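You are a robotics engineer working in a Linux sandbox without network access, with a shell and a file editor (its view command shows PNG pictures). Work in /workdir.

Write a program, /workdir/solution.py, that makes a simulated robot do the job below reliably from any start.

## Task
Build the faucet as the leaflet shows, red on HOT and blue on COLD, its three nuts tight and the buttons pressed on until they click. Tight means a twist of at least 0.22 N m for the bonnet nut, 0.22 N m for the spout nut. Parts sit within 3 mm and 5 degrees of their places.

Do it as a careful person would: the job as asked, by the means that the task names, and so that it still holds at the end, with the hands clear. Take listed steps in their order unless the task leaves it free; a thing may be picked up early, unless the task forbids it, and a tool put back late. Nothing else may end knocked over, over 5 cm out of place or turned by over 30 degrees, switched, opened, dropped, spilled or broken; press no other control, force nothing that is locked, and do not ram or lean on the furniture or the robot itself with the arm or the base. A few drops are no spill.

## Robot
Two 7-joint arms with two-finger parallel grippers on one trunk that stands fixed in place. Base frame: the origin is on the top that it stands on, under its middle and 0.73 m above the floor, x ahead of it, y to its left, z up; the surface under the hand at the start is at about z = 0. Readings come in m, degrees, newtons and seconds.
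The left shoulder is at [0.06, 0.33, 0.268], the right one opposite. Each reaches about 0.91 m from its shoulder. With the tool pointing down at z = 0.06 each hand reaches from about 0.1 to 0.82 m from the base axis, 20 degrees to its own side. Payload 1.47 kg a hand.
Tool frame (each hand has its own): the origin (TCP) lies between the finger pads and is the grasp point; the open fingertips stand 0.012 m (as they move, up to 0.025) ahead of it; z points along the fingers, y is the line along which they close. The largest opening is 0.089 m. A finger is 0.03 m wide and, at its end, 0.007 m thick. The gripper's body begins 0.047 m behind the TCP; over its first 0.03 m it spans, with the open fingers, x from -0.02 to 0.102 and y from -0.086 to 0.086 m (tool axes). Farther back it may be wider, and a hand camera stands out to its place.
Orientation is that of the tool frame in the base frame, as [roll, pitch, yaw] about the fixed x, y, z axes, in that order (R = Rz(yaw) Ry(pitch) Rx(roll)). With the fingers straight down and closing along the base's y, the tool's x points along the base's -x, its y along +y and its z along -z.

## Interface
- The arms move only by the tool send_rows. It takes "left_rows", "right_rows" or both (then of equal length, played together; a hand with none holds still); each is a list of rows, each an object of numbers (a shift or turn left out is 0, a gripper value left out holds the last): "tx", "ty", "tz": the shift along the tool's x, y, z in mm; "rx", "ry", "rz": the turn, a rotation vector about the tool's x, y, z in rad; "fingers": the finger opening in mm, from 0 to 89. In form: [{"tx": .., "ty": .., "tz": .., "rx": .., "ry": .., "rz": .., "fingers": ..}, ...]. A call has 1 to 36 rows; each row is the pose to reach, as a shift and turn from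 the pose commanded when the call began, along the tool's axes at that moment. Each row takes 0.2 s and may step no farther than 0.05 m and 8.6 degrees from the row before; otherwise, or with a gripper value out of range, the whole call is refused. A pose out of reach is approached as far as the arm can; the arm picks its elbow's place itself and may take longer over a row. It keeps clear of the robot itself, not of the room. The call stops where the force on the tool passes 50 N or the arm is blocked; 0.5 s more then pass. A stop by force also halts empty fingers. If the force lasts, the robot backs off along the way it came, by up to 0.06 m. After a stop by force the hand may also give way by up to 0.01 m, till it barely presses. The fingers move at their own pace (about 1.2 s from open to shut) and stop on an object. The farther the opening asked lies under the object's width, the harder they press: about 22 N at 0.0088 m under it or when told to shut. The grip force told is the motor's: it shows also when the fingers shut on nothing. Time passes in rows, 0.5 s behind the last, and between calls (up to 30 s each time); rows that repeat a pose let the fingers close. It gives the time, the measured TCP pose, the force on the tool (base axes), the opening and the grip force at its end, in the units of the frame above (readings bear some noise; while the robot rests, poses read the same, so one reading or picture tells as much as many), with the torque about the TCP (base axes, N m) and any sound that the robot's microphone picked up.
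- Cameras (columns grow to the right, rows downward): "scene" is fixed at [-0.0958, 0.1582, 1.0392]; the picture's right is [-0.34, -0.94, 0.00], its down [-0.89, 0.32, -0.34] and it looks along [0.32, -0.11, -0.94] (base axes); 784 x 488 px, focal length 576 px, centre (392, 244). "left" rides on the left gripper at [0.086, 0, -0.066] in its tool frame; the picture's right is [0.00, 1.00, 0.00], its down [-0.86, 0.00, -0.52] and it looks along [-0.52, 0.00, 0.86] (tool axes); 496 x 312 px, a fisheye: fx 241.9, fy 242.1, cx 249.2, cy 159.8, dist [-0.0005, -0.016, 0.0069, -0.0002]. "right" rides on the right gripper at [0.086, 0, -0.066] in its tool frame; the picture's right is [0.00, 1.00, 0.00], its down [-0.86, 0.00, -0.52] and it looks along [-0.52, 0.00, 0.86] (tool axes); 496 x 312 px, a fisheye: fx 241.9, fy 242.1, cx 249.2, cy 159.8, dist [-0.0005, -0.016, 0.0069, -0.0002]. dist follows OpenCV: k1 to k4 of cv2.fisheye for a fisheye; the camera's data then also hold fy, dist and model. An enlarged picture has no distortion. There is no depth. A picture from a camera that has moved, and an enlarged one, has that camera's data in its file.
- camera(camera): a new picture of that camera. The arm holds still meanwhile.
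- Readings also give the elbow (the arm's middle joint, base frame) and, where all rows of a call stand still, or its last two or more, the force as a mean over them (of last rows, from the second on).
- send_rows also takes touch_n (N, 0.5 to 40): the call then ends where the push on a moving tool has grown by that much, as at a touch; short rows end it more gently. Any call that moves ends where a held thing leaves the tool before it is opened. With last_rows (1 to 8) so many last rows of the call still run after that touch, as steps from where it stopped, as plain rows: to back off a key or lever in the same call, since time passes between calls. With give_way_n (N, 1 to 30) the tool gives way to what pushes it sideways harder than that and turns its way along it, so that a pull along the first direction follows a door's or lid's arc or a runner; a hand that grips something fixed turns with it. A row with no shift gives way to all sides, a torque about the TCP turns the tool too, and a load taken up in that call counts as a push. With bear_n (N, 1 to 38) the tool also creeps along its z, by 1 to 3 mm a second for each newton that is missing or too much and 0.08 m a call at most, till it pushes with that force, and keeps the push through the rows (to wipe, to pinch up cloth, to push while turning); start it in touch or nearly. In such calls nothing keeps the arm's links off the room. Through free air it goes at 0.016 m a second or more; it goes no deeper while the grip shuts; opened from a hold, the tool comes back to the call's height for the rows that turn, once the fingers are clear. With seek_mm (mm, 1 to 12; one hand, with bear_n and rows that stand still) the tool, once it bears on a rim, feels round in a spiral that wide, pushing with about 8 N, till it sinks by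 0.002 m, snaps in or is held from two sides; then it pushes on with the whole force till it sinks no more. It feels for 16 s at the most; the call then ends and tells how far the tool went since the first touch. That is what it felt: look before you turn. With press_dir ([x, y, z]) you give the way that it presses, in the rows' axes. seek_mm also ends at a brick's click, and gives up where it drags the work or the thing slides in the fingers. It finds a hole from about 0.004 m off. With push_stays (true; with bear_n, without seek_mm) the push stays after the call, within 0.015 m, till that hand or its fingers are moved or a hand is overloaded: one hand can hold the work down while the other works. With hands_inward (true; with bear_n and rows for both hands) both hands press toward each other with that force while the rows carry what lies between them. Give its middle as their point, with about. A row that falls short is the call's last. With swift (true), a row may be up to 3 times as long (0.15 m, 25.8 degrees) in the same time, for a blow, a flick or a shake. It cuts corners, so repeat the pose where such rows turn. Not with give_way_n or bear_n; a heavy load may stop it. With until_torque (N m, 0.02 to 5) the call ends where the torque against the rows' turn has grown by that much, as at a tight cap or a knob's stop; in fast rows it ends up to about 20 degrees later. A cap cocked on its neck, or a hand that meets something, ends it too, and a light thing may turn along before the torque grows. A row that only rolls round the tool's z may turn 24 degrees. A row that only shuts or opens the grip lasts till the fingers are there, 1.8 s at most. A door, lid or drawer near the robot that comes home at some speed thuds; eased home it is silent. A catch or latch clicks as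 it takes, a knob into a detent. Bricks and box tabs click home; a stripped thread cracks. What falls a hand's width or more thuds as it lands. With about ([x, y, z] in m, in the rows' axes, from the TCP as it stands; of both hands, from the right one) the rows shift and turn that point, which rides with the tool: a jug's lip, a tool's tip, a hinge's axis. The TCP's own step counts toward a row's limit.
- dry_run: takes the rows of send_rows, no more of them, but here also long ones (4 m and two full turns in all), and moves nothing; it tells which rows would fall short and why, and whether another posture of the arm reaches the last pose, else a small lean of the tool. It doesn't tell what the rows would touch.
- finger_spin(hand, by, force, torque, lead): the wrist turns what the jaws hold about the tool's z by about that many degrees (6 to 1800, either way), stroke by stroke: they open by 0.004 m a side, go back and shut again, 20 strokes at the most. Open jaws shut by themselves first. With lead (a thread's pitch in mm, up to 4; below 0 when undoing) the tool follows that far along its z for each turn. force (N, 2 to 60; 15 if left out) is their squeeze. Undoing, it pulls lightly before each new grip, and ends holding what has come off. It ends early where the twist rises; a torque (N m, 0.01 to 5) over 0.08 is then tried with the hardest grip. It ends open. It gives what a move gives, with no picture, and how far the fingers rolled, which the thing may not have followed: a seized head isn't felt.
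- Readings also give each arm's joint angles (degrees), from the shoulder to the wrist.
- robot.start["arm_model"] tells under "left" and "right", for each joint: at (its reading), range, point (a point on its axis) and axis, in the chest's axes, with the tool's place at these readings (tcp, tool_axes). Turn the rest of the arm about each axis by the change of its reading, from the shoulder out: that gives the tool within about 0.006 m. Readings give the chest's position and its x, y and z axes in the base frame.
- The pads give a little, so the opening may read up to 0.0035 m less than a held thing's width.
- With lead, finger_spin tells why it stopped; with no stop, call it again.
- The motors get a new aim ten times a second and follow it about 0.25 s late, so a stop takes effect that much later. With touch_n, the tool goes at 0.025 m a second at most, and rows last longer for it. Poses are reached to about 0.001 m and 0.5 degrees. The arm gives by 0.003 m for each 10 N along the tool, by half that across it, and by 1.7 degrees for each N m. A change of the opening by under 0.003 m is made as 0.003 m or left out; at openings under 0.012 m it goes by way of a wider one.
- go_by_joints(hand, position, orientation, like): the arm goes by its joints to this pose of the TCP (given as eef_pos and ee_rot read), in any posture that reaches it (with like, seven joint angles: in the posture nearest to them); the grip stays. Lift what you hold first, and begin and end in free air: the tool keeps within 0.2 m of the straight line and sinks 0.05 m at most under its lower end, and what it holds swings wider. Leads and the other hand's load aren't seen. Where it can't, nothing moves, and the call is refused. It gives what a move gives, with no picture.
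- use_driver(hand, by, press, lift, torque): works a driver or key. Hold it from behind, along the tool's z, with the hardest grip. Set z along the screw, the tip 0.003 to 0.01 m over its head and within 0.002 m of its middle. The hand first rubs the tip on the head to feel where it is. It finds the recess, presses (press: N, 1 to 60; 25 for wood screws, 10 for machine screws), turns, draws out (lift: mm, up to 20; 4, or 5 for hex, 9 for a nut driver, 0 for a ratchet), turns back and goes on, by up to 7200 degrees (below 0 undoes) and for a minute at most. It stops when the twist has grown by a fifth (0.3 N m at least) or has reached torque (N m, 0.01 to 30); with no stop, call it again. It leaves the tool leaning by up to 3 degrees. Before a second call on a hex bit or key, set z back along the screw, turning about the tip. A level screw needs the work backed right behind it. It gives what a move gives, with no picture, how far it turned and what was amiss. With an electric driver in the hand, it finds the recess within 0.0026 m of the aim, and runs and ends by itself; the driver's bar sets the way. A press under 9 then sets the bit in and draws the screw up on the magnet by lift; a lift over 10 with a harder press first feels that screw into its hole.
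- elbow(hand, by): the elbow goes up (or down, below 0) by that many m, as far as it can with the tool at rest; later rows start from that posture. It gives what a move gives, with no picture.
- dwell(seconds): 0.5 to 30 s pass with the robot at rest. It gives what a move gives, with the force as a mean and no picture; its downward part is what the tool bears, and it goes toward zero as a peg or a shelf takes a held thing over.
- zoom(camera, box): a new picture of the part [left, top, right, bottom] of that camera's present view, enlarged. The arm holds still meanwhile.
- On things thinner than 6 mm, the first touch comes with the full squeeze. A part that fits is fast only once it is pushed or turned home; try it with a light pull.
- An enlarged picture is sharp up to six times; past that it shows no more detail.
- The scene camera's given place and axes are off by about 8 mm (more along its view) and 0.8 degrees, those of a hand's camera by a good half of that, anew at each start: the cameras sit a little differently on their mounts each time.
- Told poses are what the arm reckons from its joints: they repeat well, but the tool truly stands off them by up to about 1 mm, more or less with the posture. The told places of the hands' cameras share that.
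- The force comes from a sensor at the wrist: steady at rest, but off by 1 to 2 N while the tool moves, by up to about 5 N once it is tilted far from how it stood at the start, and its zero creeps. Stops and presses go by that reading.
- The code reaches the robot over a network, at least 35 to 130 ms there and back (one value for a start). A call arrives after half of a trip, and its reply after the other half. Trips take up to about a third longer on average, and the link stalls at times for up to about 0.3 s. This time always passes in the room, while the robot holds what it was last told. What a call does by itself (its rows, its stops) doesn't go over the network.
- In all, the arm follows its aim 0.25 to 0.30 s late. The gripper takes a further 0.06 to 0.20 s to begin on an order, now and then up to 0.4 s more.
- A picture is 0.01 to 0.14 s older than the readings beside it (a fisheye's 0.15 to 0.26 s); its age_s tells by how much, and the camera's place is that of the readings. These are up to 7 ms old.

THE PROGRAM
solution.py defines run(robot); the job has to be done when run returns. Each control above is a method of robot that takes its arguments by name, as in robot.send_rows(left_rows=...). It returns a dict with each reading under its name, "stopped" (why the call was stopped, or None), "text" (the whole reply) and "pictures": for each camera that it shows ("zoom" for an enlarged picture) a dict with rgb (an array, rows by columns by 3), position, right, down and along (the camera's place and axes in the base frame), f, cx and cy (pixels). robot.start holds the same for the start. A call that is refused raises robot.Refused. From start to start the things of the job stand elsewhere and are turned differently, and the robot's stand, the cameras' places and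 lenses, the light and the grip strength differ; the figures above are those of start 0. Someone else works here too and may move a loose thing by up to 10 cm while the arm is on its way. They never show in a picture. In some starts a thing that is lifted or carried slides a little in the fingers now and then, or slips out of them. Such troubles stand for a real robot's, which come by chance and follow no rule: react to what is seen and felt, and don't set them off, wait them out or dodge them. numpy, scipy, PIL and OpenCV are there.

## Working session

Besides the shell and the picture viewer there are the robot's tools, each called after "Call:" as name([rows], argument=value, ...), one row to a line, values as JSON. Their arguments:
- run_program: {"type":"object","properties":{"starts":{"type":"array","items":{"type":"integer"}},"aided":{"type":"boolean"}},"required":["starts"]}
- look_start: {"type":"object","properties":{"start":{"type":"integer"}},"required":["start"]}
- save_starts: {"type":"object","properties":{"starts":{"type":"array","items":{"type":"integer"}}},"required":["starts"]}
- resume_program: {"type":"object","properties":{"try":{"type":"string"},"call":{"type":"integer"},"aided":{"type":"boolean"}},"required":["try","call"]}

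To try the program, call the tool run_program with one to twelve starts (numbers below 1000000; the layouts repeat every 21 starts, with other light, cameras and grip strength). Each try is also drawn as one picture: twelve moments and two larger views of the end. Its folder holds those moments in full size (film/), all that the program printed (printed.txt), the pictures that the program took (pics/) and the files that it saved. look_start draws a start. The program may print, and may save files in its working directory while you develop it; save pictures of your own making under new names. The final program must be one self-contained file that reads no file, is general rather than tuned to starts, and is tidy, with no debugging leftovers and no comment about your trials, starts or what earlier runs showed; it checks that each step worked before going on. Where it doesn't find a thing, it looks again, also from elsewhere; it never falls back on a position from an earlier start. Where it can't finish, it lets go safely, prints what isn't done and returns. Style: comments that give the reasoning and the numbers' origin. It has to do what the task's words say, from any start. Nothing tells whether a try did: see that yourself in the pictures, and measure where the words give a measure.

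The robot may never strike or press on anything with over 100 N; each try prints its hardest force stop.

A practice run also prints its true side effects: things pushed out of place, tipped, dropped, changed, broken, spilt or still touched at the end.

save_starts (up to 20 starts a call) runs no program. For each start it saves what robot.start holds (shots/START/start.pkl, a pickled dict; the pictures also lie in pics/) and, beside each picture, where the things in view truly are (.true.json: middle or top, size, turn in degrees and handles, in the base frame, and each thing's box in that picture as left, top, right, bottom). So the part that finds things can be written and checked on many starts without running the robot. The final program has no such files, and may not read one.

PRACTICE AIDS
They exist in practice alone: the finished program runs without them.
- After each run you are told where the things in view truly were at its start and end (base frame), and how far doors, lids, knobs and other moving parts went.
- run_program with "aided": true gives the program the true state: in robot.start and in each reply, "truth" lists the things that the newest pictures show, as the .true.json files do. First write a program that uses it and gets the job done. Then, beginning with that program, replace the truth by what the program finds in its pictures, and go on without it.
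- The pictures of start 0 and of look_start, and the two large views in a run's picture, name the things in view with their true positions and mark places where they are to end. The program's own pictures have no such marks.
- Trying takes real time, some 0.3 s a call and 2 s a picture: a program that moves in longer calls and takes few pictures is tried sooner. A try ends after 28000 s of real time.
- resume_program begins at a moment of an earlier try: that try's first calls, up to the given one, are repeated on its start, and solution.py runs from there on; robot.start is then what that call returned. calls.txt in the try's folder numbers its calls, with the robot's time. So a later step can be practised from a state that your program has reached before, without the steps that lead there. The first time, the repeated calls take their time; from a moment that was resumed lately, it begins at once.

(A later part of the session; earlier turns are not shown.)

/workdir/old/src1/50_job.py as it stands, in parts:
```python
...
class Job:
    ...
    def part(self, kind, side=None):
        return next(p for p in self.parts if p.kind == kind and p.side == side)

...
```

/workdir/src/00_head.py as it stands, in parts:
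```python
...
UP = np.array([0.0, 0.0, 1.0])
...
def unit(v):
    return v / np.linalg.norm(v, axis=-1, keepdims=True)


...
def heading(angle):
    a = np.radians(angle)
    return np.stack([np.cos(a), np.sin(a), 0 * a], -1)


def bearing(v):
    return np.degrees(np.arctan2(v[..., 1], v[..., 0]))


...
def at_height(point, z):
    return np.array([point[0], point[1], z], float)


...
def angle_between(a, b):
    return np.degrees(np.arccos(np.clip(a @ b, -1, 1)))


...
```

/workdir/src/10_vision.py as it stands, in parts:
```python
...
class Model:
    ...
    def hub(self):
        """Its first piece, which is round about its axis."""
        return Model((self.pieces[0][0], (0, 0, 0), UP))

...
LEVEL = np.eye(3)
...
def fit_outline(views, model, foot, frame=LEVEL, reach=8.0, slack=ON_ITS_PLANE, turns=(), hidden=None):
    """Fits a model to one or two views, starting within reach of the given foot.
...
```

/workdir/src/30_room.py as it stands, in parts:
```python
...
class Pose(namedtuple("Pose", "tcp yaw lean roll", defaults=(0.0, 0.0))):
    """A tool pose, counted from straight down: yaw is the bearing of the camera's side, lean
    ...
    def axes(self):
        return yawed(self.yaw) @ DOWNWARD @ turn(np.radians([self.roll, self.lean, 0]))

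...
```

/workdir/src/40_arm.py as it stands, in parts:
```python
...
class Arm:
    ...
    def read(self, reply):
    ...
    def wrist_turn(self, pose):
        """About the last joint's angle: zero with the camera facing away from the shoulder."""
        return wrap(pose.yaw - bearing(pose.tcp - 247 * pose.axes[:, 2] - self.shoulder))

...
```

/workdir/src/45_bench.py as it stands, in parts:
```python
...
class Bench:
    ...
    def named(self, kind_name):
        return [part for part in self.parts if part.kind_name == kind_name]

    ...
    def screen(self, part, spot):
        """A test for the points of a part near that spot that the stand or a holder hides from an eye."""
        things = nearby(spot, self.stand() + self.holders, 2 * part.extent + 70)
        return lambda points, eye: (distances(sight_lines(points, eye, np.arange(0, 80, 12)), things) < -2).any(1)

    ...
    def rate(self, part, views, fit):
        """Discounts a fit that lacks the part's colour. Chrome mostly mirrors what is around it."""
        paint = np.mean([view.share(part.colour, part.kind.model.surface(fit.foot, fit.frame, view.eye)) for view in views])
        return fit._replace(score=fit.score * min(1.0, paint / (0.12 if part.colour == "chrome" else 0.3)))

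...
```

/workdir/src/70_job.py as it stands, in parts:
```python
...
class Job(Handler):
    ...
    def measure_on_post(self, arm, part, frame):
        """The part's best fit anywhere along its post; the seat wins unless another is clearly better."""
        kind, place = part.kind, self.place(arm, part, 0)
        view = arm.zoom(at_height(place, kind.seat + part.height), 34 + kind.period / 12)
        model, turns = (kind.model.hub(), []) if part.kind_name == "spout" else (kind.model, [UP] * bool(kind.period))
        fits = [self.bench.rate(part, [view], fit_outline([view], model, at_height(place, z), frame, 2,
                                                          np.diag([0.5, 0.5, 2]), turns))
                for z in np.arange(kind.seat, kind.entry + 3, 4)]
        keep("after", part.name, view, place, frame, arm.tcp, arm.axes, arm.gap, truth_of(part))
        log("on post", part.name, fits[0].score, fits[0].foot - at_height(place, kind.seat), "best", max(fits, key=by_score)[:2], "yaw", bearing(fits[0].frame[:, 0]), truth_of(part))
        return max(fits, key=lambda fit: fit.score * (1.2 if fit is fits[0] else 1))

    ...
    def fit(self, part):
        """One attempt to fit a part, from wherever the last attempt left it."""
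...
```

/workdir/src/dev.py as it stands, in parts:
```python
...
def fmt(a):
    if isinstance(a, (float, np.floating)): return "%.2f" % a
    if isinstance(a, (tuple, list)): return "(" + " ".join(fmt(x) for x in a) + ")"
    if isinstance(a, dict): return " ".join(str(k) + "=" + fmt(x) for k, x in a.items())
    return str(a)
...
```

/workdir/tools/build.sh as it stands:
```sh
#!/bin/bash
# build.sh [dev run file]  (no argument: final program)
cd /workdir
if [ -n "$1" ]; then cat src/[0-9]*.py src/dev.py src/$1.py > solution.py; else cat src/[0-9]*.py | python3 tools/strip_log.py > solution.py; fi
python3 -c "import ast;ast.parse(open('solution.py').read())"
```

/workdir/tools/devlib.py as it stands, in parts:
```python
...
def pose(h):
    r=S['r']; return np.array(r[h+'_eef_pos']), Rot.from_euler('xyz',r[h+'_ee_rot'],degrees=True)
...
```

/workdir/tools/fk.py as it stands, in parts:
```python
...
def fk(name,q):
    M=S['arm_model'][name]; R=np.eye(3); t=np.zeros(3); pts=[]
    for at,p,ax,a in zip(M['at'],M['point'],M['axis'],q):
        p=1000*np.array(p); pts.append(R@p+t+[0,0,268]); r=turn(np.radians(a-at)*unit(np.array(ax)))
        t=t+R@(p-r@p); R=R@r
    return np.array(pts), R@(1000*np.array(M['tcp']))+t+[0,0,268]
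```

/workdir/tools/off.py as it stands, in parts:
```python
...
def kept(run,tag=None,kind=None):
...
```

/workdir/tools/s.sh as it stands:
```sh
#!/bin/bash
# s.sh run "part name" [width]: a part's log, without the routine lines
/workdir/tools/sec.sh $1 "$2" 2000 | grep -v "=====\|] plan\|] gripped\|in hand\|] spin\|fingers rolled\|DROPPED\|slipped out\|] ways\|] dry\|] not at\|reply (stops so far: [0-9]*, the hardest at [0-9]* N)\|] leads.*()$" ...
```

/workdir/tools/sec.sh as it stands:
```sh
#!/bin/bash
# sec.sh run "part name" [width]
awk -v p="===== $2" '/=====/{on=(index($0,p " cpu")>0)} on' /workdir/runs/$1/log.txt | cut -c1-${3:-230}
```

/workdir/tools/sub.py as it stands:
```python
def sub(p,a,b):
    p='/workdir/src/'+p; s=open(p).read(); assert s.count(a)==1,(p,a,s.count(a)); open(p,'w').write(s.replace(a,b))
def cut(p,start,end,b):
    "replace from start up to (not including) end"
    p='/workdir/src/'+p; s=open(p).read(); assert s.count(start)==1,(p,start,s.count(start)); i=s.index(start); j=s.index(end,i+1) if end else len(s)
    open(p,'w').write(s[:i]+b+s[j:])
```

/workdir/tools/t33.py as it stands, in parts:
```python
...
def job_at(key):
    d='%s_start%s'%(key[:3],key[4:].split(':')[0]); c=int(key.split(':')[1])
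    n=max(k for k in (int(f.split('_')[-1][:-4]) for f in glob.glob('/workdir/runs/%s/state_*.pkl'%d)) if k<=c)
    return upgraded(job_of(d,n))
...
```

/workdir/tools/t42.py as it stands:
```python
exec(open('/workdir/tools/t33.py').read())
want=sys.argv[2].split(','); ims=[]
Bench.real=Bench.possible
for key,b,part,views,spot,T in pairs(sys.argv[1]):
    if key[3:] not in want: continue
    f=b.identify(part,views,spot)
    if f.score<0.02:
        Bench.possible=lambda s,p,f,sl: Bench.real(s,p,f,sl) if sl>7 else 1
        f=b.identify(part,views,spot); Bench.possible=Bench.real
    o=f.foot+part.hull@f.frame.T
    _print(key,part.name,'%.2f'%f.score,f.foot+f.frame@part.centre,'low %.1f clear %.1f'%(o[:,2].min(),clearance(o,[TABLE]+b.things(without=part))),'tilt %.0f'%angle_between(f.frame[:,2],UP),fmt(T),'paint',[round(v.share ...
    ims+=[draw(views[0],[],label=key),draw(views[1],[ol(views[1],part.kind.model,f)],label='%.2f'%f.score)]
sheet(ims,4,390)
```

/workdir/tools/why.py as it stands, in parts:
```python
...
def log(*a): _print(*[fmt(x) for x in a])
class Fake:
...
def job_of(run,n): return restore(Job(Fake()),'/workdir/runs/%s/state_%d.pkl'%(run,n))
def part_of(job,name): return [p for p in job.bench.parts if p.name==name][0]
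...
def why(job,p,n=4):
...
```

```bash
cd /workdir && cat > tools/t47.py <<'E'
exec(open('/workdir/tools/t33.py').read())
def score(b,part,v,place,frame,hid):
    kind=part.kind; model,turns=(kind.model.hub(),[]) if part.kind_name=='spout' else (kind.model,[UP]*bool(kind.period))
    fits=[b.rate(part,[v],fit_outline([v],model,at_height(place,z),frame,2,np.diag([.5,.5,2]),turns,b.screen(part,place) if hid else None)) for z in np.arange(kind.seat,kind.entry+3,4)]
    f=max(fits,key=lambda fit: fit.score*(1.2 if fit is fits[0] else 1)); return '%.2f@%.0f'%(f.score,f.foot[2]-kind.seat)
for hid in (0,1):
  out={}
  for run in ('039','035'):
    A=kept(run,'after')
    for key,name,v,rest in A:
        job=job_at(key); b=job.bench; b.holders=[]; part=part_of(job,name)
        if part.kind_name in ('diverter','plate','ring'): out.setdefault(part.kind_name,[]).append(score(b,part,v,rest[0],rest[1],hid))
        if part.kind_name=='plate':
            for n in ('diverter','ring'): out.setdefault('no '+n,[]).append(score(b,part_of(job,n),v,rest[0],LEVEL,hid))
  for k,x in out.items(): _print(hid,k,*x)
E
python3 tools/t47.py
```

```text
0 plate 0.48@-2 0.45@0 0.00@-2 0.44@-1 0.43@-1 0.47@-2
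0 no diverter 0.14@16 0.23@15 0.00@-3 0.21@15 0.16@16 0.17@15
0 no ring 0.29@38 0.23@43 0.00@-2 0.26@46 0.24@45 0.25@45
0 diverter 0.56@1 0.44@0 0.55@0 0.54@-0 0.53@0
0 ring 0.53@-0 0.57@0 0.58@0 0.55@-1 0.53@-0
1 plate 0.46@-2 0.44@0 0.00@-3 0.46@-1 0.42@-1 0.46@-2
1 no diverter 0.10@18 0.10@18 0.00@-7 0.08@14 0.11@10 0.11@18
1 no ring 0.29@38 0.24@-6 0.00@-8 0.23@-6 0.24@-7 0.27@-6
1 diverter 0.95@0 0.78@0 0.91@0 0.93@0 0.90@0
1 ring 0.82@-0 0.81@0 0.80@0 0.80@-0 0.80@0
```

```bash
cd /workdir && python3 - <<'E' &&
import sys; sys.path.insert(0,'tools')
from sub import sub,cut
sub('70_job.py','''                                                          np.diag([0.5, 0.5, 2]), turns))''','''                                                          np.diag([0.5, 0.5, 2]), turns, self.bench.screen(part, place)))''')
E
cp -r src old/src6; tools/build.sh dev_drop
```

```text
(no output)
```

Call:
run_program(starts=[47,50,54,57], aided=true)

```text
start 47: the program ran to its end; ended at 2082 s after 1026 calls; force stops 0; side effects: none; picture: runs/040_start47/film.png
truly, at the start (base frame, m): cover plate middle [0.212, 0.02, 0.007], turned -75.0 degrees; valve seal middle [0.061, -0.081, 0.007], turned -87.0 degrees; hot cartridge middle [0.164, 0.206, 0.037], turned -116.0 degrees; valve shroud middle [0.261, -0.208, 0.025], turned -79.0 degrees; cross handle middle [0.382, 0.133, 0.008], turned -44.0 degrees; valve seal middle [0.056, -0.137, 0.007], turned -123.0 degrees; cold cartridge middle [0.207, 0.296, 0.037], turned -116.0 degrees; valve shroud middle [0.265, -0.331, 0.025], turned -89.0 degrees; cross handle middle [0.41, 0.304, 0.008], turned -23.0 degrees; spray diverter middle [0.185, 0.251, 0.022], turned -116.0 degrees; bearing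 ring middle [0.405, -0.259, 0.004], turned -116.0 degrees; swivel spout middle [0.375, 0.421, 0.056], turned -74.0 degrees; bonnet nut middle [0.276, 0.207, 0.009], turned -88.0 degrees; hot button middle [0.321, -0.326, 0.006], turned -74.0 degrees; bonnet nut middle [0.279, 0.268, 0.009], turned -90.0 degrees; cold button middle [0.337, -0.173, 0.006], turned -126.0 degrees
truly, at the end (base frame, m): cover plate middle [0.31, 0.0, 0.07], turned -90.0 degrees; valve seal middle [0.31, -0.101, 0.08], turned -31.0 degrees; hot cartridge middle [0.31, 0.102, 0.119], turned -145.0 degrees; valve shroud middle [0.311, -0.102, 0.102], turned -64.0 degrees; cross handle middle [0.31, -0.102, 0.135], turned -90.0 degrees; valve seal middle [0.31, 0.102, 0.08], turned -146.0 degrees; cold cartridge middle [0.311, -0.102, 0.119], turned -160.0 degrees; valve shroud middle [0.31, 0.101, 0.102], turned 172.0 degrees; cross handle middle [0.309, 0.102, 0.135], turned -90.0 degrees; spray diverter middle [0.31, 0.0, 0.116], turned 64.0 degrees; bearing ring middle [0.31, 0.0, 0.081], turned -78.0 degrees; swivel spout middle [0.228, 0.002, 0.127], turned -91.0 degrees; bonnet nut middle [0.31, 0.102, 0.109], turned -117.0 degrees; hot button middle [0.31, 0.102, 0.149], turned -15.0 degrees; bonnet nut middle [0.31, -0.102, 0.109], turned -154.0 degrees; cold button middle [0.311, -0.102, 0.149], turned -141.0 degrees
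Trouble with the plate: it slipped out of the fingers
Trouble with the diverter: it slipped out of the fingers
Trouble with the hot cartridge: it slipped out of the fingers
Trouble with the hot cartridge: the hands cannot meet
Trouble with the cold cartridge: it slipped out of the fingers
Trouble with the hot bonnet nut: it slipped out of the fingers
Trouble with the hot shroud: it slipped out of the fingers
Trouble with the hot handle: it slipped out of the fingers
Trouble with the cold handle: it slipped out of the fingers
Trouble with the cold button: it slipped out of the fingers
The faucet is built.

start 50: the program ran to its end; ended at 2498 s after 1372 calls; force stops 5, the hardest at 64 N; side effects: none; picture: runs/040_start50/film.png
truly, at the start (base frame, m): cover plate middle [0.165, -0.016, 0.007], turned -110.0 degrees; valve seal middle [0.228, -0.232, 0.007], turned -67.0 degrees; hot cartridge middle [0.182, 0.181, 0.037], turned -99.0 degrees; valve shroud middle [0.287, -0.22, 0.025], turned -74.0 degrees; cross handle middle [0.383, 0.181, 0.008], turned -80.0 degrees; valve seal middle [0.146, -0.282, 0.007], turned -88.0 degrees; cold cartridge middle [0.198, 0.28, 0.037], turned -99.0 degrees; valve shroud middle [0.236, -0.33, 0.025], turned -64.0 degrees; cross handle middle [0.44, 0.274, 0.008], turned -46.0 degrees; spray diverter middle [0.19, 0.231, 0.022], turned -99.0 degrees; bearing ring middle [0.405, -0.223, 0.004], turned -99.0 degrees; swivel spout middle [0.274, 0.401, 0.056], turned -81.0 degrees; bonnet nut middle [0.265, 0.204, 0.009], turned -95.0 degrees; hot button middle [0.302, -0.279, 0.006], turned -116.0 degrees; bonnet nut middle [0.264, 0.292, 0.009], turned -103.0 degrees; cold button middle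 [0.35, -0.254, 0.006], turned -99.0 degrees
truly, at the end (base frame, m): cover plate middle [0.31, 0.0, 0.07], turned -90.0 degrees; valve seal middle [0.311, -0.103, 0.08], turned -60.0 degrees; hot cartridge middle [0.31, 0.102, 0.119], turned -144.0 degrees; valve shroud middle [0.311, -0.101, 0.102], turned -59.0 degrees; cross handle middle [0.311, -0.102, 0.135], turned 0.0 degrees; valve seal middle [0.31, 0.102, 0.08], turned -166.0 degrees; cold cartridge middle [0.311, -0.102, 0.119], turned -139.0 degrees; valve shroud middle [0.309, 0.101, 0.102], turned -98.0 degrees; cross handle middle [0.31, 0.102, 0.135], turned 90.0 degrees; spray diverter middle [0.311, 0.0, 0.116], turned -149.0 degrees; bearing ring middle [0.311, 0.0, 0.081], turned -64.0 degrees; swivel spout middle [0.226, 0.0, 0.123], turned -90.0 degrees; bonnet nut middle [0.31, -0.102, 0.109], turned 97.0 degrees; hot button middle [0.294, -0.197, 0.009], turned -70.0 degrees; bonnet nut middle [0.31, 0.102, 0.109], turned -158.0 degrees; cold button middle [0.311, -0.102, 0.149], turned -75.0 degrees
Trouble with the plate: it slipped out of the fingers
Trouble with the plate: the hand does not get lined up with it
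Trouble with the hot seal: it slipped out of the fingers
Trouble with the hot cartridge: it slipped out of the fingers
Trouble with the hot cartridge: the hands cannot meet
Trouble with the hot cartridge: the hands cannot meet
Trouble with the hot bonnet nut: it slipped out of the fingers
Trouble with the hot bonnet nut: it slipped out of the fingers
Trouble with the spout: it slipped out of the fingers
Trouble with the hot shroud: it slipped out of the fingers
Trouble with the spout nut: it slipped out of the fingers
Trouble with the spout nut: it is not where it was seen
Trouble with the spout nut: stopped in row 5 (right hand): the force on the tool passed its limit at 64 N (the readings are from after the stop); the commanded pose is now the measured one
Trouble with the spout nut: stopped in row 5 (right hand): the force on the tool passed its limit at 54 N (the readings are from after the stop); the commanded pose is now the measured one
Trouble with the hot handle: it slipped out of the fingers
Trouble with the cold handle: it slipped out of the fingers
Trouble with the hot button: it slipped out of the fingers
Trouble with the hot button: stopped in row 3 (right hand): the force on the tool passed its limit at 54 N (the readings are from after the stop); the commanded pose is now the measured one
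Trouble with the hot button: stopped in row 3 (right hand): the force on the tool passed its limit at 55 N (the readings are from after the stop); the commanded pose is now the measured one
Trouble with the hot button: stopped in row 3 (right hand): the force on the tool passed its limit at 53 N (the readings are from after the stop); the commanded pose is now the measured one
Trouble with the cold button: it slipped out of the fingers
Not done: spout nut, hot button

start 54: the program ran to its end; ended at 2745 s after 1555 calls; force stops 0; side effects: none; picture: runs/040_start54/film.png
truly, at the start (base frame, m): cover plate middle [0.228, -0.184, 0.007], turned -86.0 degrees; valve seal middle [0.198, -0.347, 0.007], turned -79.0 degrees; hot cartridge middle [0.168, 0.026, 0.037], turned -57.0 degrees; valve shroud middle [0.337, -0.352, 0.025], turned -73.0 degrees; cross handle middle [0.426, 0.059, 0.008], turned -82.0 degrees; valve seal middle [0.166, -0.393, 0.007], turned -90.0 degrees; cold cartridge middle [0.113, 0.109, 0.037], turned -57.0 degrees; valve shroud middle [0.304, -0.439, 0.025], turned -74.0 degrees; cross handle middle [0.43, 0.154, 0.008], turned -46.0 degrees; spray diverter middle [0.141, 0.067, 0.022], turned -57.0 degrees; bearing ring middle [0.468, -0.428, 0.004], turned -72.0 degrees; swivel spout middle [0.227, 0.246, 0.056], turned -80.0 degrees; bonnet nut middle [0.325, 0.05, 0.009], turned -82.0 degrees; hot button middle [0.375, -0.427, 0.006], turned -89.0 degrees; bonnet nut middle [0.309, 0.131, 0.009], turned -117.0 degrees; cold button middle [0.482, -0.333, 0.006], turned -96.0 degrees
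truly, at the end (base frame, m): cover plate middle [0.36, -0.151, 0.07], turned -90.0 degrees; valve seal middle [0.36, -0.253, 0.08], turned 90.0 degrees; hot cartridge middle [0.36, -0.048, 0.119], turned -86.0 degrees; valve shroud middle [0.36, -0.048, 0.102], turned -148.0 degrees; cross handle middle [0.361, -0.048, 0.135], turned -90.0 degrees; valve seal middle [0.36, -0.047, 0.08], turned 139.0 degrees; cold cartridge middle [0.36, -0.252, 0.119], turned 97.0 degrees; valve shroud middle [0.36, -0.252, 0.102], turned -12.0 degrees; cross handle middle [0.36, -0.252, 0.135], turned -90.0 degrees; spray diverter middle [0.361, -0.15, 0.116], turned -87.0 degrees; bearing ring middle [0.36, -0.15, 0.081], turned 48.0 degrees; swivel spout middle [0.285, -0.092, 0.055], turned 144.0 degrees; bonnet nut middle [0.36, -0.252, 0.109], turned -117.0 degrees; hot button middle [0.211, 0.025, 0.008], turned 17.0 degrees; bonnet nut middle [0.36, -0.048, 0.109], turned 128.0 degrees; cold button middle [0.36, -0.252, 0.151], turned -51.0 degrees
Trouble with the plate: it slipped out of the fingers
Trouble with the hot seal: it slipped out of the fingers
Trouble with the hot seal: it slipped out of the fingers
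Trouble with the hot seal: the hands cannot meet
Trouble with the cold cartridge: it slipped out of the fingers
Trouble with the hot bonnet nut: it slipped out of the fingers
Trouble with the hot bonnet nut: the other hand does not see it between the fingers
Trouble with the hot bonnet nut: it found no way there; nothing moved
Trouble with the spout: the fingers met something on their way to it
Trouble with the spout: it slipped out of the fingers
Trouble with the spout: the fingers met something on their way to it
Trouble with the spout: it is not where it was seen
Trouble with the hot shroud: it slipped out of the fingers
Trouble with the cold shroud: it slipped out of the fingers
Trouble with the hot button: it slipped out of the fingers
Trouble with the hot button: it is not on its post
Trouble with the hot button: it is not where it was seen
Trouble with the hot button: it is not where it was seen
Not done: spout, spout nut, hot button

start 57: the program ran to its end; ended at 2404 s after 1348 calls; force stops 2, the hardest at 58 N; side effects: none; picture: runs/040_start57/film.png
truly, at the start (base frame, m): cover plate middle [0.241, -0.075, 0.007], turned -87.0 degrees; valve seal middle [0.167, -0.19, 0.007], turned -62.0 degrees; hot cartridge middle [0.177, 0.111, 0.037], turned -74.0 degrees; valve shroud middle [0.313, -0.27, 0.025], turned -78.0 degrees; cross handle middle [0.394, 0.153, 0.008], turned -77.0 degrees; valve seal middle [0.245, -0.3, 0.007], turned -123.0 degrees; cold cartridge middle [0.149, 0.207, 0.037], turned -74.0 degrees; valve shroud middle [0.302, -0.375, 0.025], turned -86.0 degrees; cross handle middle [0.403, 0.243, 0.008], turned -35.0 degrees; spray diverter middle [0.163, 0.159, 0.022], turned -74.0 degrees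; bearing ring middle [0.537, -0.248, 0.004], turned -121.0 degrees; swivel spout middle [0.331, 0.377, 0.056], turned -63.0 degrees; bonnet nut middle [0.261, 0.184, 0.009], turned -86.0 degrees; hot button middle [0.371, -0.374, 0.006], turned -74.0 degrees; bonnet nut middle [0.318, 0.258, 0.009], turned -90.0 degrees; cold button middle [0.396, -0.245, 0.006], turned -90.0 degrees
truly, at the end (base frame, m): cover plate middle [0.36, -0.051, 0.07], turned -90.0 degrees; valve seal middle [0.199, -0.228, 0.009], turned 97.0 degrees; hot cartridge middle [0.36, 0.052, 0.119], turned 126.0 degrees; valve shroud middle [0.36, 0.052, 0.102], turned -40.0 degrees; cross handle middle [0.36, 0.052, 0.135], turned -90.0 degrees; valve seal middle [0.36, -0.152, 0.08], turned -83.0 degrees; cold cartridge middle [0.36, -0.152, 0.119], turned 0.0 degrees; valve shroud middle [0.36, -0.152, 0.102], turned -26.0 degrees; cross handle middle [0.361, -0.152, 0.135], turned -90.0 degrees; spray diverter middle [0.309, -0.014, 0.006], turned -18.0 degrees; bearing ring middle [0.36, -0.05, 0.081], turned 15.0 degrees; swivel spout middle [0.375, 0.119, 0.025], turned -95.0 degrees; bonnet nut middle [0.36, 0.052, 0.109], turned -112.0 degrees; hot button middle [0.36, 0.052, 0.149], turned 15.0 degrees; bonnet nut middle [0.36, -0.152, 0.109], turned 30.0 degrees; cold button middle [0.36, -0.152, 0.149], turned -19.0 degrees
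Trouble with the plate: it slipped out of the fingers
Trouble with the diverter: it slipped out of the fingers
Trouble with the diverter: no hand can get there
Trouble with the diverter: stopped in row 4 (left hand): the force on the tool passed its limit at 58 N (the readings are from after the stop); the commanded pose is now the measured one
Trouble with the diverter: stopped in row 3 (left hand): the force on the tool passed its limit at 53 N (the readings are from after the stop); the commanded pose is now the measured one
Trouble with the hot seal: it is not where it was seen
Trouble with the hot seal: the arm cannot rise
Trouble with the hot seal: it slipped out of the fingers
Trouble with the hot seal: it lies so that no hand gets a good hold of it
Trouble with the hot cartridge: it slipped out of the fingers
Trouble with the hot cartridge: the hands cannot meet
Trouble with the hot cartridge: the other hand does not see it between the fingers
Trouble with the cold cartridge: it slipped out of the fingers
Trouble with the cold cartridge: the hands cannot meet
Trouble with the hot bonnet nut: it is not where it was seen
Trouble with the hot bonnet nut: it slipped out of the fingers
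Trouble with the cold bonnet nut: it slipped out of the fingers
Trouble with the cold bonnet nut: the fingers did not close on it
Trouble with the spout: it slipped out of the fingers
Trouble with the spout: it is not where it was seen
Trouble with the spout: it is not where it was seen
Trouble with the spout: no hand can get there
Trouble with the cold shroud: it slipped out of the fingers
Trouble with the hot handle: the fingers met something on their way to it
Trouble with the hot handle: it slipped out of the fingers
Trouble with the cold handle: it slipped out of the fingers
Trouble with the hot button: it slipped out of the fingers
Trouble with the hot button: it is not where it was seen
Not done: diverter, hot seal, spout, spout nut
```

```bash
cd /workdir; grep -h -B9 "hands cannot meet" runs/040_start47/log.txt | cut -c1-420 | head -12; grep -h -B8 "hands cannot meet" runs/040_*/log.txt | grep "] dry" | grep -o "dry [a-z]* hand\|(row [0-9]*: [^;]*" | paste - - | sed 's/(1 is at the shoulder)//; s/row [0-9]*: //' | sort | uniq -c
```

```text
[394 654s] gripped hot cartridge 19.60 28.00 [-0.7 -0.9  2.6]
[396 656s] dry right hand would fall short: row 28, 29, 30, 31, 32, 33, 34 (row 28: joint 2, 7 at its end (1 is at the shoulder); short by 0.001 m and 38.0 degrees; another posture of the arm reaches the last pose) [ 44.6  25.8   0.5 117.8  -8.6  21.7 -71. ] (([467.9  78.3  96. ] 123.83 0.00 -15.21) ([450.   67.9  96. ] 98.25 -4.86 -12.37) ([428.   54.5  96. ] 66.27 -10.93 -8.83) ([410.6  43.5  96. ] 40.68 -15.78 -6.
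[397 656s] dry right hand would fall short: row 27, 28, 29, 30, 31, 32, 33 (row 27: joint 2, 7 at its end (1 is at the shoulder); short by 0.001 m and 42.0 degrees; another posture of the arm reaches the last pose) [ 44.6  25.8   0.5 117.8  -8.6  21.7 -71. ] (([467.9  78.3  96. ] 123.83 0.00 -15.21) ([450.7  67.8  96. ] 97.58 -4.86 -14.35) ([433.8  57.   96. ] 71.33 -9.71 -13.49) ([412.8  43.1  96. ] 38.51 -15.78 -12
[398 656s] dry right hand would fall short: row 23, 24 (row 23: joint 2, 7 at its end (1 is at the shoulder); short by 0.002 m and 26.0 degrees; another posture of the arm reaches the last pose) [ 44.6  25.8   0.5 117.8  -8.6  21.7 -71. ] (([467.9  78.3  96. ] 123.83 0.00 -15.21) ([446.8  63.9  96. ] 87.05 0.00 -12.75) ([426.   49.2  96. ] 50.27 0.00 -10.30) ([409.5  37.2 113.3] 20.85 0.00 -8.34) ([393.2  25.  159.9]
[399 656s] dry right hand would fall short: row 21, 22, 23, 24 (row 21: joint 7 at its end (1 is at the shoulder); short by 0.003 m and 28.0 degrees; another posture of the arm reaches the last pose) [ 44.6  25.8   0.5 117.8  -8.6  21.7 -71. ] (([467.9  78.3  96. ] 123.83 0.00 -15.21) ([448.1  64.3  96. ] 87.21 0.00 -12.83) ([428.5  49.9  96. ] 50.60 0.00 -10.45) ([409.2  35.4 113.3] 13.98 0.00 -8.08) ([390.   20.5 1
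[400 656s] dry right hand would fall short: row 24, 25, 26 (row 24: joint 7 at its end (1 is at the shoulder); short by 0.0 m and 23.0 degrees; another posture of the arm reaches the last pose) [ 44.6  25.8   0.5 117.8  -8.6  21.7 -71. ] (([467.9  78.3  96. ] 123.83 0.00 -15.21) ([445.3  63.6  96. ] 86.80 0.00 -12.67) ([427.4  51.5  96. ] 57.18 0.00 -10.64) ([407.6  37.6 137.3] 23.85 0.00 -8.36) ([392.3  26.6 161.3] 
[401 656s] dry right hand would fall short: row 20, 21, 22 (row 20: joint 7 at its end (1 is at the shoulder); short by 0.001 m and 30.0 degrees; another posture of the arm reaches the last pose) [ 44.6  25.8   0.5 117.8  -8.6  21.7 -71. ] (([467.9  78.3  96. ] 123.83 0.00 -15.21) ([449.2  64.6  96. ] 87.26 0.00 -12.90) ([426.9  47.9  99.3] 43.37 0.00 -10.14) ([408.5  33.7 113.3] 6.79 0.00 -7.83) ([390.3  19.3 117.8]
[402 656s] dry right hand would fall short: row 23, 24 (row 23: joint 2, 7 at its end (1 is at the shoulder); short by 0.002 m and 26.0 degrees; another posture of the arm reaches the last pose) [ 44.6  25.8   0.5 117.8  -8.6  21.7 -71. ] (([467.9  78.3  96. ] 123.83 0.00 -15.21) ([446.8  63.9  96. ] 87.05 0.00 -12.75) ([426.   49.2  96. ] 50.27 0.00 -10.30) ([409.5  37.2 113.3] 20.85 0.00 -8.34) ([393.2  25.  159.9]
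[403 656s] dry right hand would fall short: row 19, 20, 21, 22 (row 19: joint 7 at its end (1 is at the shoulder); short by 0.001 m and 30.0 degrees; another posture of the arm reaches the last pose) [ 44.6  25.8   0.5 117.8  -8.6  21.7 -71. ] (([467.9  78.3  96. ] 123.83 0.00 -15.21) ([449.9  65.   96. ] 87.14 0.00 -12.97) ([428.5  48.7  98.6] 43.10 0.00 -10.29) ([410.9  35.  113.3] 6.41 0.00 -8.05) ([390.   18.2 11
[403 656s] PRINT Trouble with the hot cartridge: the hands cannot meet
      6 dry left hand	(joint 1, 7 at its end 
     10 dry left hand	(joint 2, 7 at its end 
      1 dry right hand	(joint 1, 2, 7 at its end 
     10 dry right hand	(joint 2, 7 at its end 
     21 dry right hand	(joint 7 at its end 
```

```bash
cd /workdir && cat > tools/t48.py <<'E'
exec(open('/workdir/tools/why.py').read().split("if __name__")[0])
import re
def wrist(arm,pose):
    along=pose.axes[:,2]; flange=pose.tcp-247*along-arm.shoulder; forearm=heading(bearing(flange))
    for _ in range(4):
        aside=unit(forearm-along*(forearm@along)); w=flange-76*aside; span=np.linalg.norm(w)
        slope=np.arcsin(w[2]/span)-np.arccos(np.clip((span**2+351.2**2-297.7**2)/(2*span*351.2),-1,1))-np.radians(12.75)
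        forearm=np.cos(slope)*heading(bearing(w))+np.sin(slope)*UP
    return 'J7 %.0f J6 %.0f slope %.0f old %.0f'%(bearing(aside@pose.axes),angle_between(forearm,along),np.degrees(slope),arm.wrist_turn(pose))
job=Job(Fake()); A={a.name:a for a in job.arms}
if sys.argv[0].endswith('t48.py'):
  _print({k:v for k,v in Fake.start['arm_model']['right'].items() if k!='joints'}.keys() if isinstance(Fake.start['arm_model']['right'],dict) else '')
  _print([j['range'] for j in Fake.start['arm_model']['right']['joints']])
  for a in job.arms: _print(a.name,a.joints,wrist(a,a.pose))
  num=r'\(\[([-\d. ]+)\] ([-\d.]+) ([-\d.]+) ([-\d.]+)\)'
  L=open('/workdir/runs/040_start47/log.txt').read().split('\n')
  for l in L:
    if re.match(r'\[(39[6-9]|40[0-3]) ',l) and '] dry' in l:
        P=[Pose(np.array(m[0].split(),float),*map(float,m[1:])) for m in re.findall(num,l)]
        a=A[l.split('dry ')[1].split()[0]]; _print(fmt(P[-1][1:]),P[-1].axes[:,2],wrist(a,P[-1]),'| start',wrist(a,P[0]))
  for r in ('47','50','54','57'):
    for l in open('/workdir/runs/040_start%s/log.txt'%r):
      if '] meet' in l:
        P=[Pose(np.array(m[0].split(),float),*map(float,m[1:])) for m in re.findall(num,l)]
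        _print(r,l.split('] meet')[1].split('(')[0],[(fmt(p.axes[:,2]),wrist(A['right' if p.axes[1,2]>0 else 'left'],p)) for p in P])
E
python3 tools/t48.py | cut -c1-200 | head -24
```

```text
dict_keys(['at', 'range', 'point', 'axis', 'slides', 'tcp', 'tool_axes'])Traceback (most recent call last):
  File "/workdir/tools/t48.py", line 13, in <module>
    _print([j['range'] for j in Fake.start['arm_model']['right']['joints']])
                                ~~~~~~~~~~~~~~~~~~~~~~~~~~~~~~~~^^^^^^^^^^
KeyError: 'joints'
```

```bash
cd /workdir && sed -i "s/_print(\[j\['range'\] for j in Fake.start\['arm_model'\]\['right'\]\['joints'\]\])/_print(Fake.start['arm_model']['right']['range'])/" tools/t48.py; python3 tools/t48.py | cut -c1-200 | head -26; cat tools/fk.py
```

```text
dict_keys(['at', 'range', 'point', 'axis', 'slides', 'tcp', 'tool_axes'])
[[-175.0, 175.0], [-116.0, 118.0], [-175.0, 175.0], [-3.0, 181.0], [-175.0, 175.0], [-95.0, 178.0], [-175.0, 175.0]]
left [  68.3  -33.1  -27.1  114.9  -14.4   95.  -136.2] J7 -153 J6 93 slope 3 old -153
right [  57.4  -24.   -20.4  124.8   -8.3   78.  -139.6] J7 148 J6 77 slope -13 old 148
(-87.24 -40.07 8.16) [ 0.1  0.6 -0.8] J7 -100 J6 40 slope -25 old -120 | start J7 73 J6 27 slope -49 old 77
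(-92.76 -40.07 -8.15) [-0.1  0.6 -0.8] J7 -102 J6 57 slope -24 old -120 | start J7 73 J6 27 slope -49 old 77
(-104.20 -34.02 -40.34) [-0.5  0.6 -0.6] J7 -110 J6 83 slope -28 old -125 | start J7 73 J6 27 slope -49 old 77
(-110.52 -27.72 -55.84) [-0.6  0.6 -0.5] J7 -115 J6 94 slope -31 old -130 | start J7 73 J6 27 slope -49 old 77
(-98.35 -38.08 -24.38) [-0.3  0.6 -0.7] J7 -105 J6 71 slope -25 old -122 | start J7 73 J6 27 slope -49 old 77
(-117.56 -18.91 -70.54) [-0.7  0.6 -0.3] J7 -121 J6 103 slope -35 old -136 | start J7 73 J6 27 slope -49 old 77
(-104.20 -34.02 -40.34) [-0.5  0.6 -0.6] J7 -110 J6 83 slope -28 old -125 | start J7 73 J6 27 slope -49 old 77
(-125.69 -7.16 -83.98) [-0.8  0.6 -0.1] J7 -127 J6 111 slope -41 old -144 | start J7 73 J6 27 slope -49 old 77
47  diverter  [('[-0.  -0.6 -0.8]', 'J7 101 J6 49 slope -24 old 120'), ('[ 0.   0.6 -0.8]', 'J7 -12 J6 54 slope -20 old -27')]
47  diverter  [('[ 0.  1. -0.]', 'J7 173 J6 81 slope -52 old 108'), ('[ 0. -1. -0.]', 'J7 -83 J6 82 slope -52 old -20')]
47  hot cartridge  [('[-0.  -0.7 -0.7]', 'J7 95 J6 48 slope -25 old 117'), ('[ 0.   0.7 -0.7]', 'J7 -7 J6 55 slope -20 old -24')]
47  hot shroud  [('[ 0.2  0.7 -0.7]', 'J7 -89 J6 30 slope -27 old -116'), ('[ 0.2 -0.7 -0.7]', 'J7 2 J6 32 slope -25 old 27')]
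47  cold button  [('[ 0. -1. -0.]', 'J7 -173 J6 81 slope -52 old -108'), ('[ 0.  1. -0.]', 'J7 83 J6 81 slope -52 old 18')]
50  hot cartridge  [('[-0.  -0.6 -0.8]', 'J7 101 J6 49 slope -24 old 120'), ('[ 0.   0.6 -0.8]', 'J7 -13 J6 56 slope -18 old -27')]
50  spout  [('[ 0.1  0.8 -0.6]', 'J7 -174 J6 43 slope -28 old 154'), ('[ 0.1 -0.8 -0.6]', 'J7 -22 J6 42 slope -30 old 15')]
54  hot seal  [('[ 0.2  0.7 -0.7]', 'J7 -89 J6 31 slope -27 old -116'), ('[ 0.2 -0.7 -0.7]', 'J7 3 J6 34 slope -23 old 25')]
54  cold cartridge  [('[ 0.1 -0.6 -0.8]', 'J7 100 J6 40 slope -25 old 120'), ('[ 0.1  0.6 -0.8]', 'J7 -12 J6 48 slope -18 old -26')]
54  hot bonnet nut  [('[ 0.  1. -0.]', 'J7 83 J6 81 slope -52 old 18'), ('[ 0. -1. -0.]', 'J7 -174 J6 80 slope -52 old -106')]
54  hot bonnet nut  [('[ 0.  1. -0.]', 'J7 83 J6 81 slope -52 old 18'), ('[ 0. -1. -0.]', 'J7 -174 J6 80 slope -52 old -106')]
54  hot shroud  [('[ 0.1  1.  -0.3]', 'J7 141 J6 58 slope -38 old 85'), ('[ 0.1 -1.  -0.3]', 'J7 -49 J6 58 slope -37 old 5')]
57  hot cartridge  [('[-0.5 -0.6 -0.5]', 'J7 112 J6 89 slope -29 old 128'), ('[-0.5  0.6 -0.5]', 'J7 157 J6 94 slope -25 old 146')]
57  hot cartridge  [('[-0.  -0.7 -0.7]', 'J7 95 J6 48 slope -25 old 117'), ('[ 0.   0.7 -0.7]', 'J7 -7 J6 55 slope -20 old -24')]
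S=pickle.load(open('/workdir/shots/0/start.pkl','rb'))
def fk(name,q):
    M=S['arm_model'][name]; R=np.eye(3); t=np.zeros(3); pts=[]
    for at,p,ax,a in zip(M['at'],M['point'],M['axis'],q):
        p=1000*np.array(p); pts.append(R@p+t+[0,0,268]); r=turn(np.radians(a-at)*unit(np.array(ax)))
        t=t+R@(p-r@p); R=R@r
    return np.array(pts), R@(1000*np.array(M['tcp']))+t+[0,0,268]
```

```bash
cd /workdir && tools/s.sh 040_start50 "spout nut" 200 | grep -v elbow | head -24; echo; tools/s.sh 040_start50 "hot button" 200 | grep -v elbow | head -12; grep "] plan" runs/040_start50/log.txt | tail -9 | cut -c1-120
```

```text
688 look 0.71 [427 -149 0.2] off [-0.4 0.8 0.2] yaw 0 0.00
694 FORCED 8 16 [372 -61 117]
700 leads right (470 110) ((0.59 [371 -60 0]) (0.28 [348 -64 0]) (0.39 [369 -50 0]) (0.57 [377 -59 0]) (0.39 [373 -74 0]) )
710 inspect [371 -60 0] 0.50 -> 0.52 [366 -58 9.3] tilt 12 ()
713 inspect [371 -60 0] 0.31 -> 0.22 [362 -55 51] tilt 105 ()
722 leads right (335 230) ((0.39 [367 -62 0]) (0.43 [362 -93 70]) (0.42 [365 -57 0]) (0.36 [375 -73 0]) (0.40 [364 -63 0]) (0.30 [367 -39 0]))
732 inspect [362 -93 70] 0.40 -> 0.57 [365 -58 9.7] tilt 12 ()
737 look 0.33 [371 -59 -1.3] off [8 -1.2 -0.2] yaw 86 89
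737 PRINT Trouble with the: it is not where it was seen
742 reply (stopped in row 5 (right hand): the force on the tool passed its limit at 64 N (the readings are from after the stop))
742 short [-1.3 61 2.2] [45 -19 9.6 151 -22 42 72]
742 PRINT Trouble with the: stopped in row 5 (right hand): the force on the tool passed its limit at 64 N (the readings are from after the stop); the commanded pose is now the measured one
747 reply (stopped in row 5 (right hand): the force on the tool passed its limit at 54 N (the readings are from after the stop))
747 short [-2.1 62 3] [43 -20 10 153 -21 39 71]
747 PRINT Trouble with the: stopped in row 5 (right hand): the force on the tool passed its limit at 54 N (the readings are from after the stop); the commanded pose is now the measured one
748 FAILED ()

873 look 0.92 [302 -278 -0] off [0.7 -1.9 -0] yaw 0 0.00
879 FORCED 6 20 [330 -182 114]
888 leads right (335 230) ((0.66 [293 -197 0]) (0.16 [294 -200 0]))
898 inspect [293 -197 0] 0.74 -> 0.50 [293 -195 5.9] tilt 15 (([294 -197 9] -3 -70 90))
901 inspect [293 -197 0] 0.34 -> 0.52 [292 -196 7.4] tilt 38 (([294 -197 9] -3 -70 90))
906 leads right (200 105) ((0.13 [270 108 70]) (0.75 [291 -196 0]) )
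929 leads left (200 105) ((0.60 [294 -195 0]) (0.46 [275 -138 70]) )
945 leads left (335 230) ((0.11 [278 121 70]) )
1021 inspect [270 108 70] 0.39 -> 0.17 [270 117 33] tilt 172 (([294 -197 9] -3 -70 90))
1026 reply (stopped in row 3 (right hand): the force on the tool passed its limit at 54 N (the readings are from after the stop))
1026 short [-72 39 -0.5] [39 -14 20 153 10 19 -6.9]
1026 PRINT Trouble with the: stopped in row 3 (right hand): the force on the tool passed its limit at 54 N (the readings are from after the stop); the commanded pose is now the measured one
[685 1354s] plan spout nut right ([ 427.8 -150.3  110.1] -45.00 0.00 0.00) end 0 pitch 0.00 42
[734 1438s] plan spout nut right ([391.7 -63.2 106.7] -0.33 -15.99 2.75) end 0 pitch 4.27 4
[753 1461s] plan hot handle left ([440.5 272.6 103.7] -3.73 0.00 0.00) end 0 pitch 0.00 48
[806 1577s] plan hot handle right ([299.2 221.8 103.7] 74.27 0.00 0.00) end 0 pitch 0.00 23
[823 1600s] plan cold handle right ([383.5 179.8 103.7] 55.05 0.00 0.00) end 0 pitch 0.00 21
[853 1672s] plan cold handle left ([374.1 204.2 103.7] -85.82 0.00 0.00) end 0 pitch 0.00 37
[870 1695s] plan hot button left ([ 301.3 -276.8  101. ] -75.00 0.00 0.00) end 0 pitch 0.00 38
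[1325 2430s] plan cold button right ([ 349.4 -252.9  101. ] 15.00 0.00 0.00) end 0 pitch 0.00 45
[1352 2463s] plan cold button right ([ 351.2 -243.7  101. ] 23.57 0.00 0.00) end 0 pitch 0.00 41
```

```bash
cd /workdir && sed -n '738,743p;1022,1027p' runs/040_start50/calls.txt | cut -c1-260; ls runs/040_start50 | tr '\n' ' '; cat > tools/t49.py <<'E'
exec(open('/workdir/tools/why.py').read().split("if __name__")[0])
exec(open('/workdir/tools/fk.py').read())
job=job_of('040_start50',int(sys.argv[1])); b=job.bench
for q in ([45,-19,9.6,151,-22,42,72],[39,-14,20,153,10,19,-6.9]):
    pts,tcp=fk('right',q); _print(tcp,pts[3:].round())
_print([(p.name,p.foot,p.yaw) for p in b.named('spout')])
E
python3 tools/t49.py 737
```

```text
738 1443.1 s dry_run
739 1443.2 s dry_run
740 1445.6 s send_rows
741 1445.6 s zoom
742 1447.0 s send_rows
743 1447.3 s dry_run
1022 1947.7 s dry_run
1023 1947.8 s dry_run
1024 1951.2 s send_rows
1025 1951.2 s zoom
1026 1952.4 s send_rows
1027 1952.5 s dry_run
calls.txt film film.png first.pkl kept.pkl log.txt pics printed.txt solution.py state_1026.pkl state_103.pkl state_115.pkl state_1167.pkl state_1324.pkl state_1336.pkl state_162.pkl state_189.pkl state_207.pkl state_222.pkl state_261.pkl state_278.pkl state_294.pkl state_340.pkl state_364.pkl state_411.pkl state_431.pkl state_451.pkl state_466.pkl state_492.pkl state_523.pkl state_546.pkl state_564.pkl state_620.pkl state_634.pkl state_666.pkl state_684.pkl state_696.pkl state_737.pkl state_742.pkl state_748.pkl state_764.pkl state_822.pkl state_834.pkl state_869.pkl state_881.pkl [313.  -60.1 159.7] [[  21. -357.  562.]
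 [ 208. -115.  389.]
 [ 208. -115.  389.]
 [ 265.  -50.  301.]]
[289.1  27.7 151.4] [[  31. -331.  564.]
 [ 192. -101.  353.]
 [ 192. -101.  353.]
 [ 258.  -17.  291.]]
[('spout', array([310.6,  -0. ,  85. ]), np.float64(-178.0448712894571))]
```

```bash
cd /workdir && python3 tools/t42.py 040_start50 s50:710,s50:732,s50:898,s50:901 | cut -c1-150
```

```text
040s50:710 spout nut 0.52 [366.7 -58.2   9.3] low -5.4 clear -5.4 tilt 12 () paint [np.float64(0.7), np.float64(0.67)]
040s50:732 spout nut 0.57 [365.9 -58.3   9.7] low -5.0 clear -5.0 tilt 12 () paint [np.float64(0.68), np.float64(0.71)]
040s50:898 hot button 0.50 [ 293.4 -195.4    5.9] low -2.1 clear -2.1 tilt 15 (([ 294. -197.    9.] -3.00 -70.00 90)) paint [np.float64(0.78), np.floa
040s50:901 hot button 0.52 [ 292.9 -196.2    7.4] low -2.4 clear -2.4 tilt 39 (([ 294. -197.    9.] -3.00 -70.00 90)) paint [np.float64(0.83), np.floa
```

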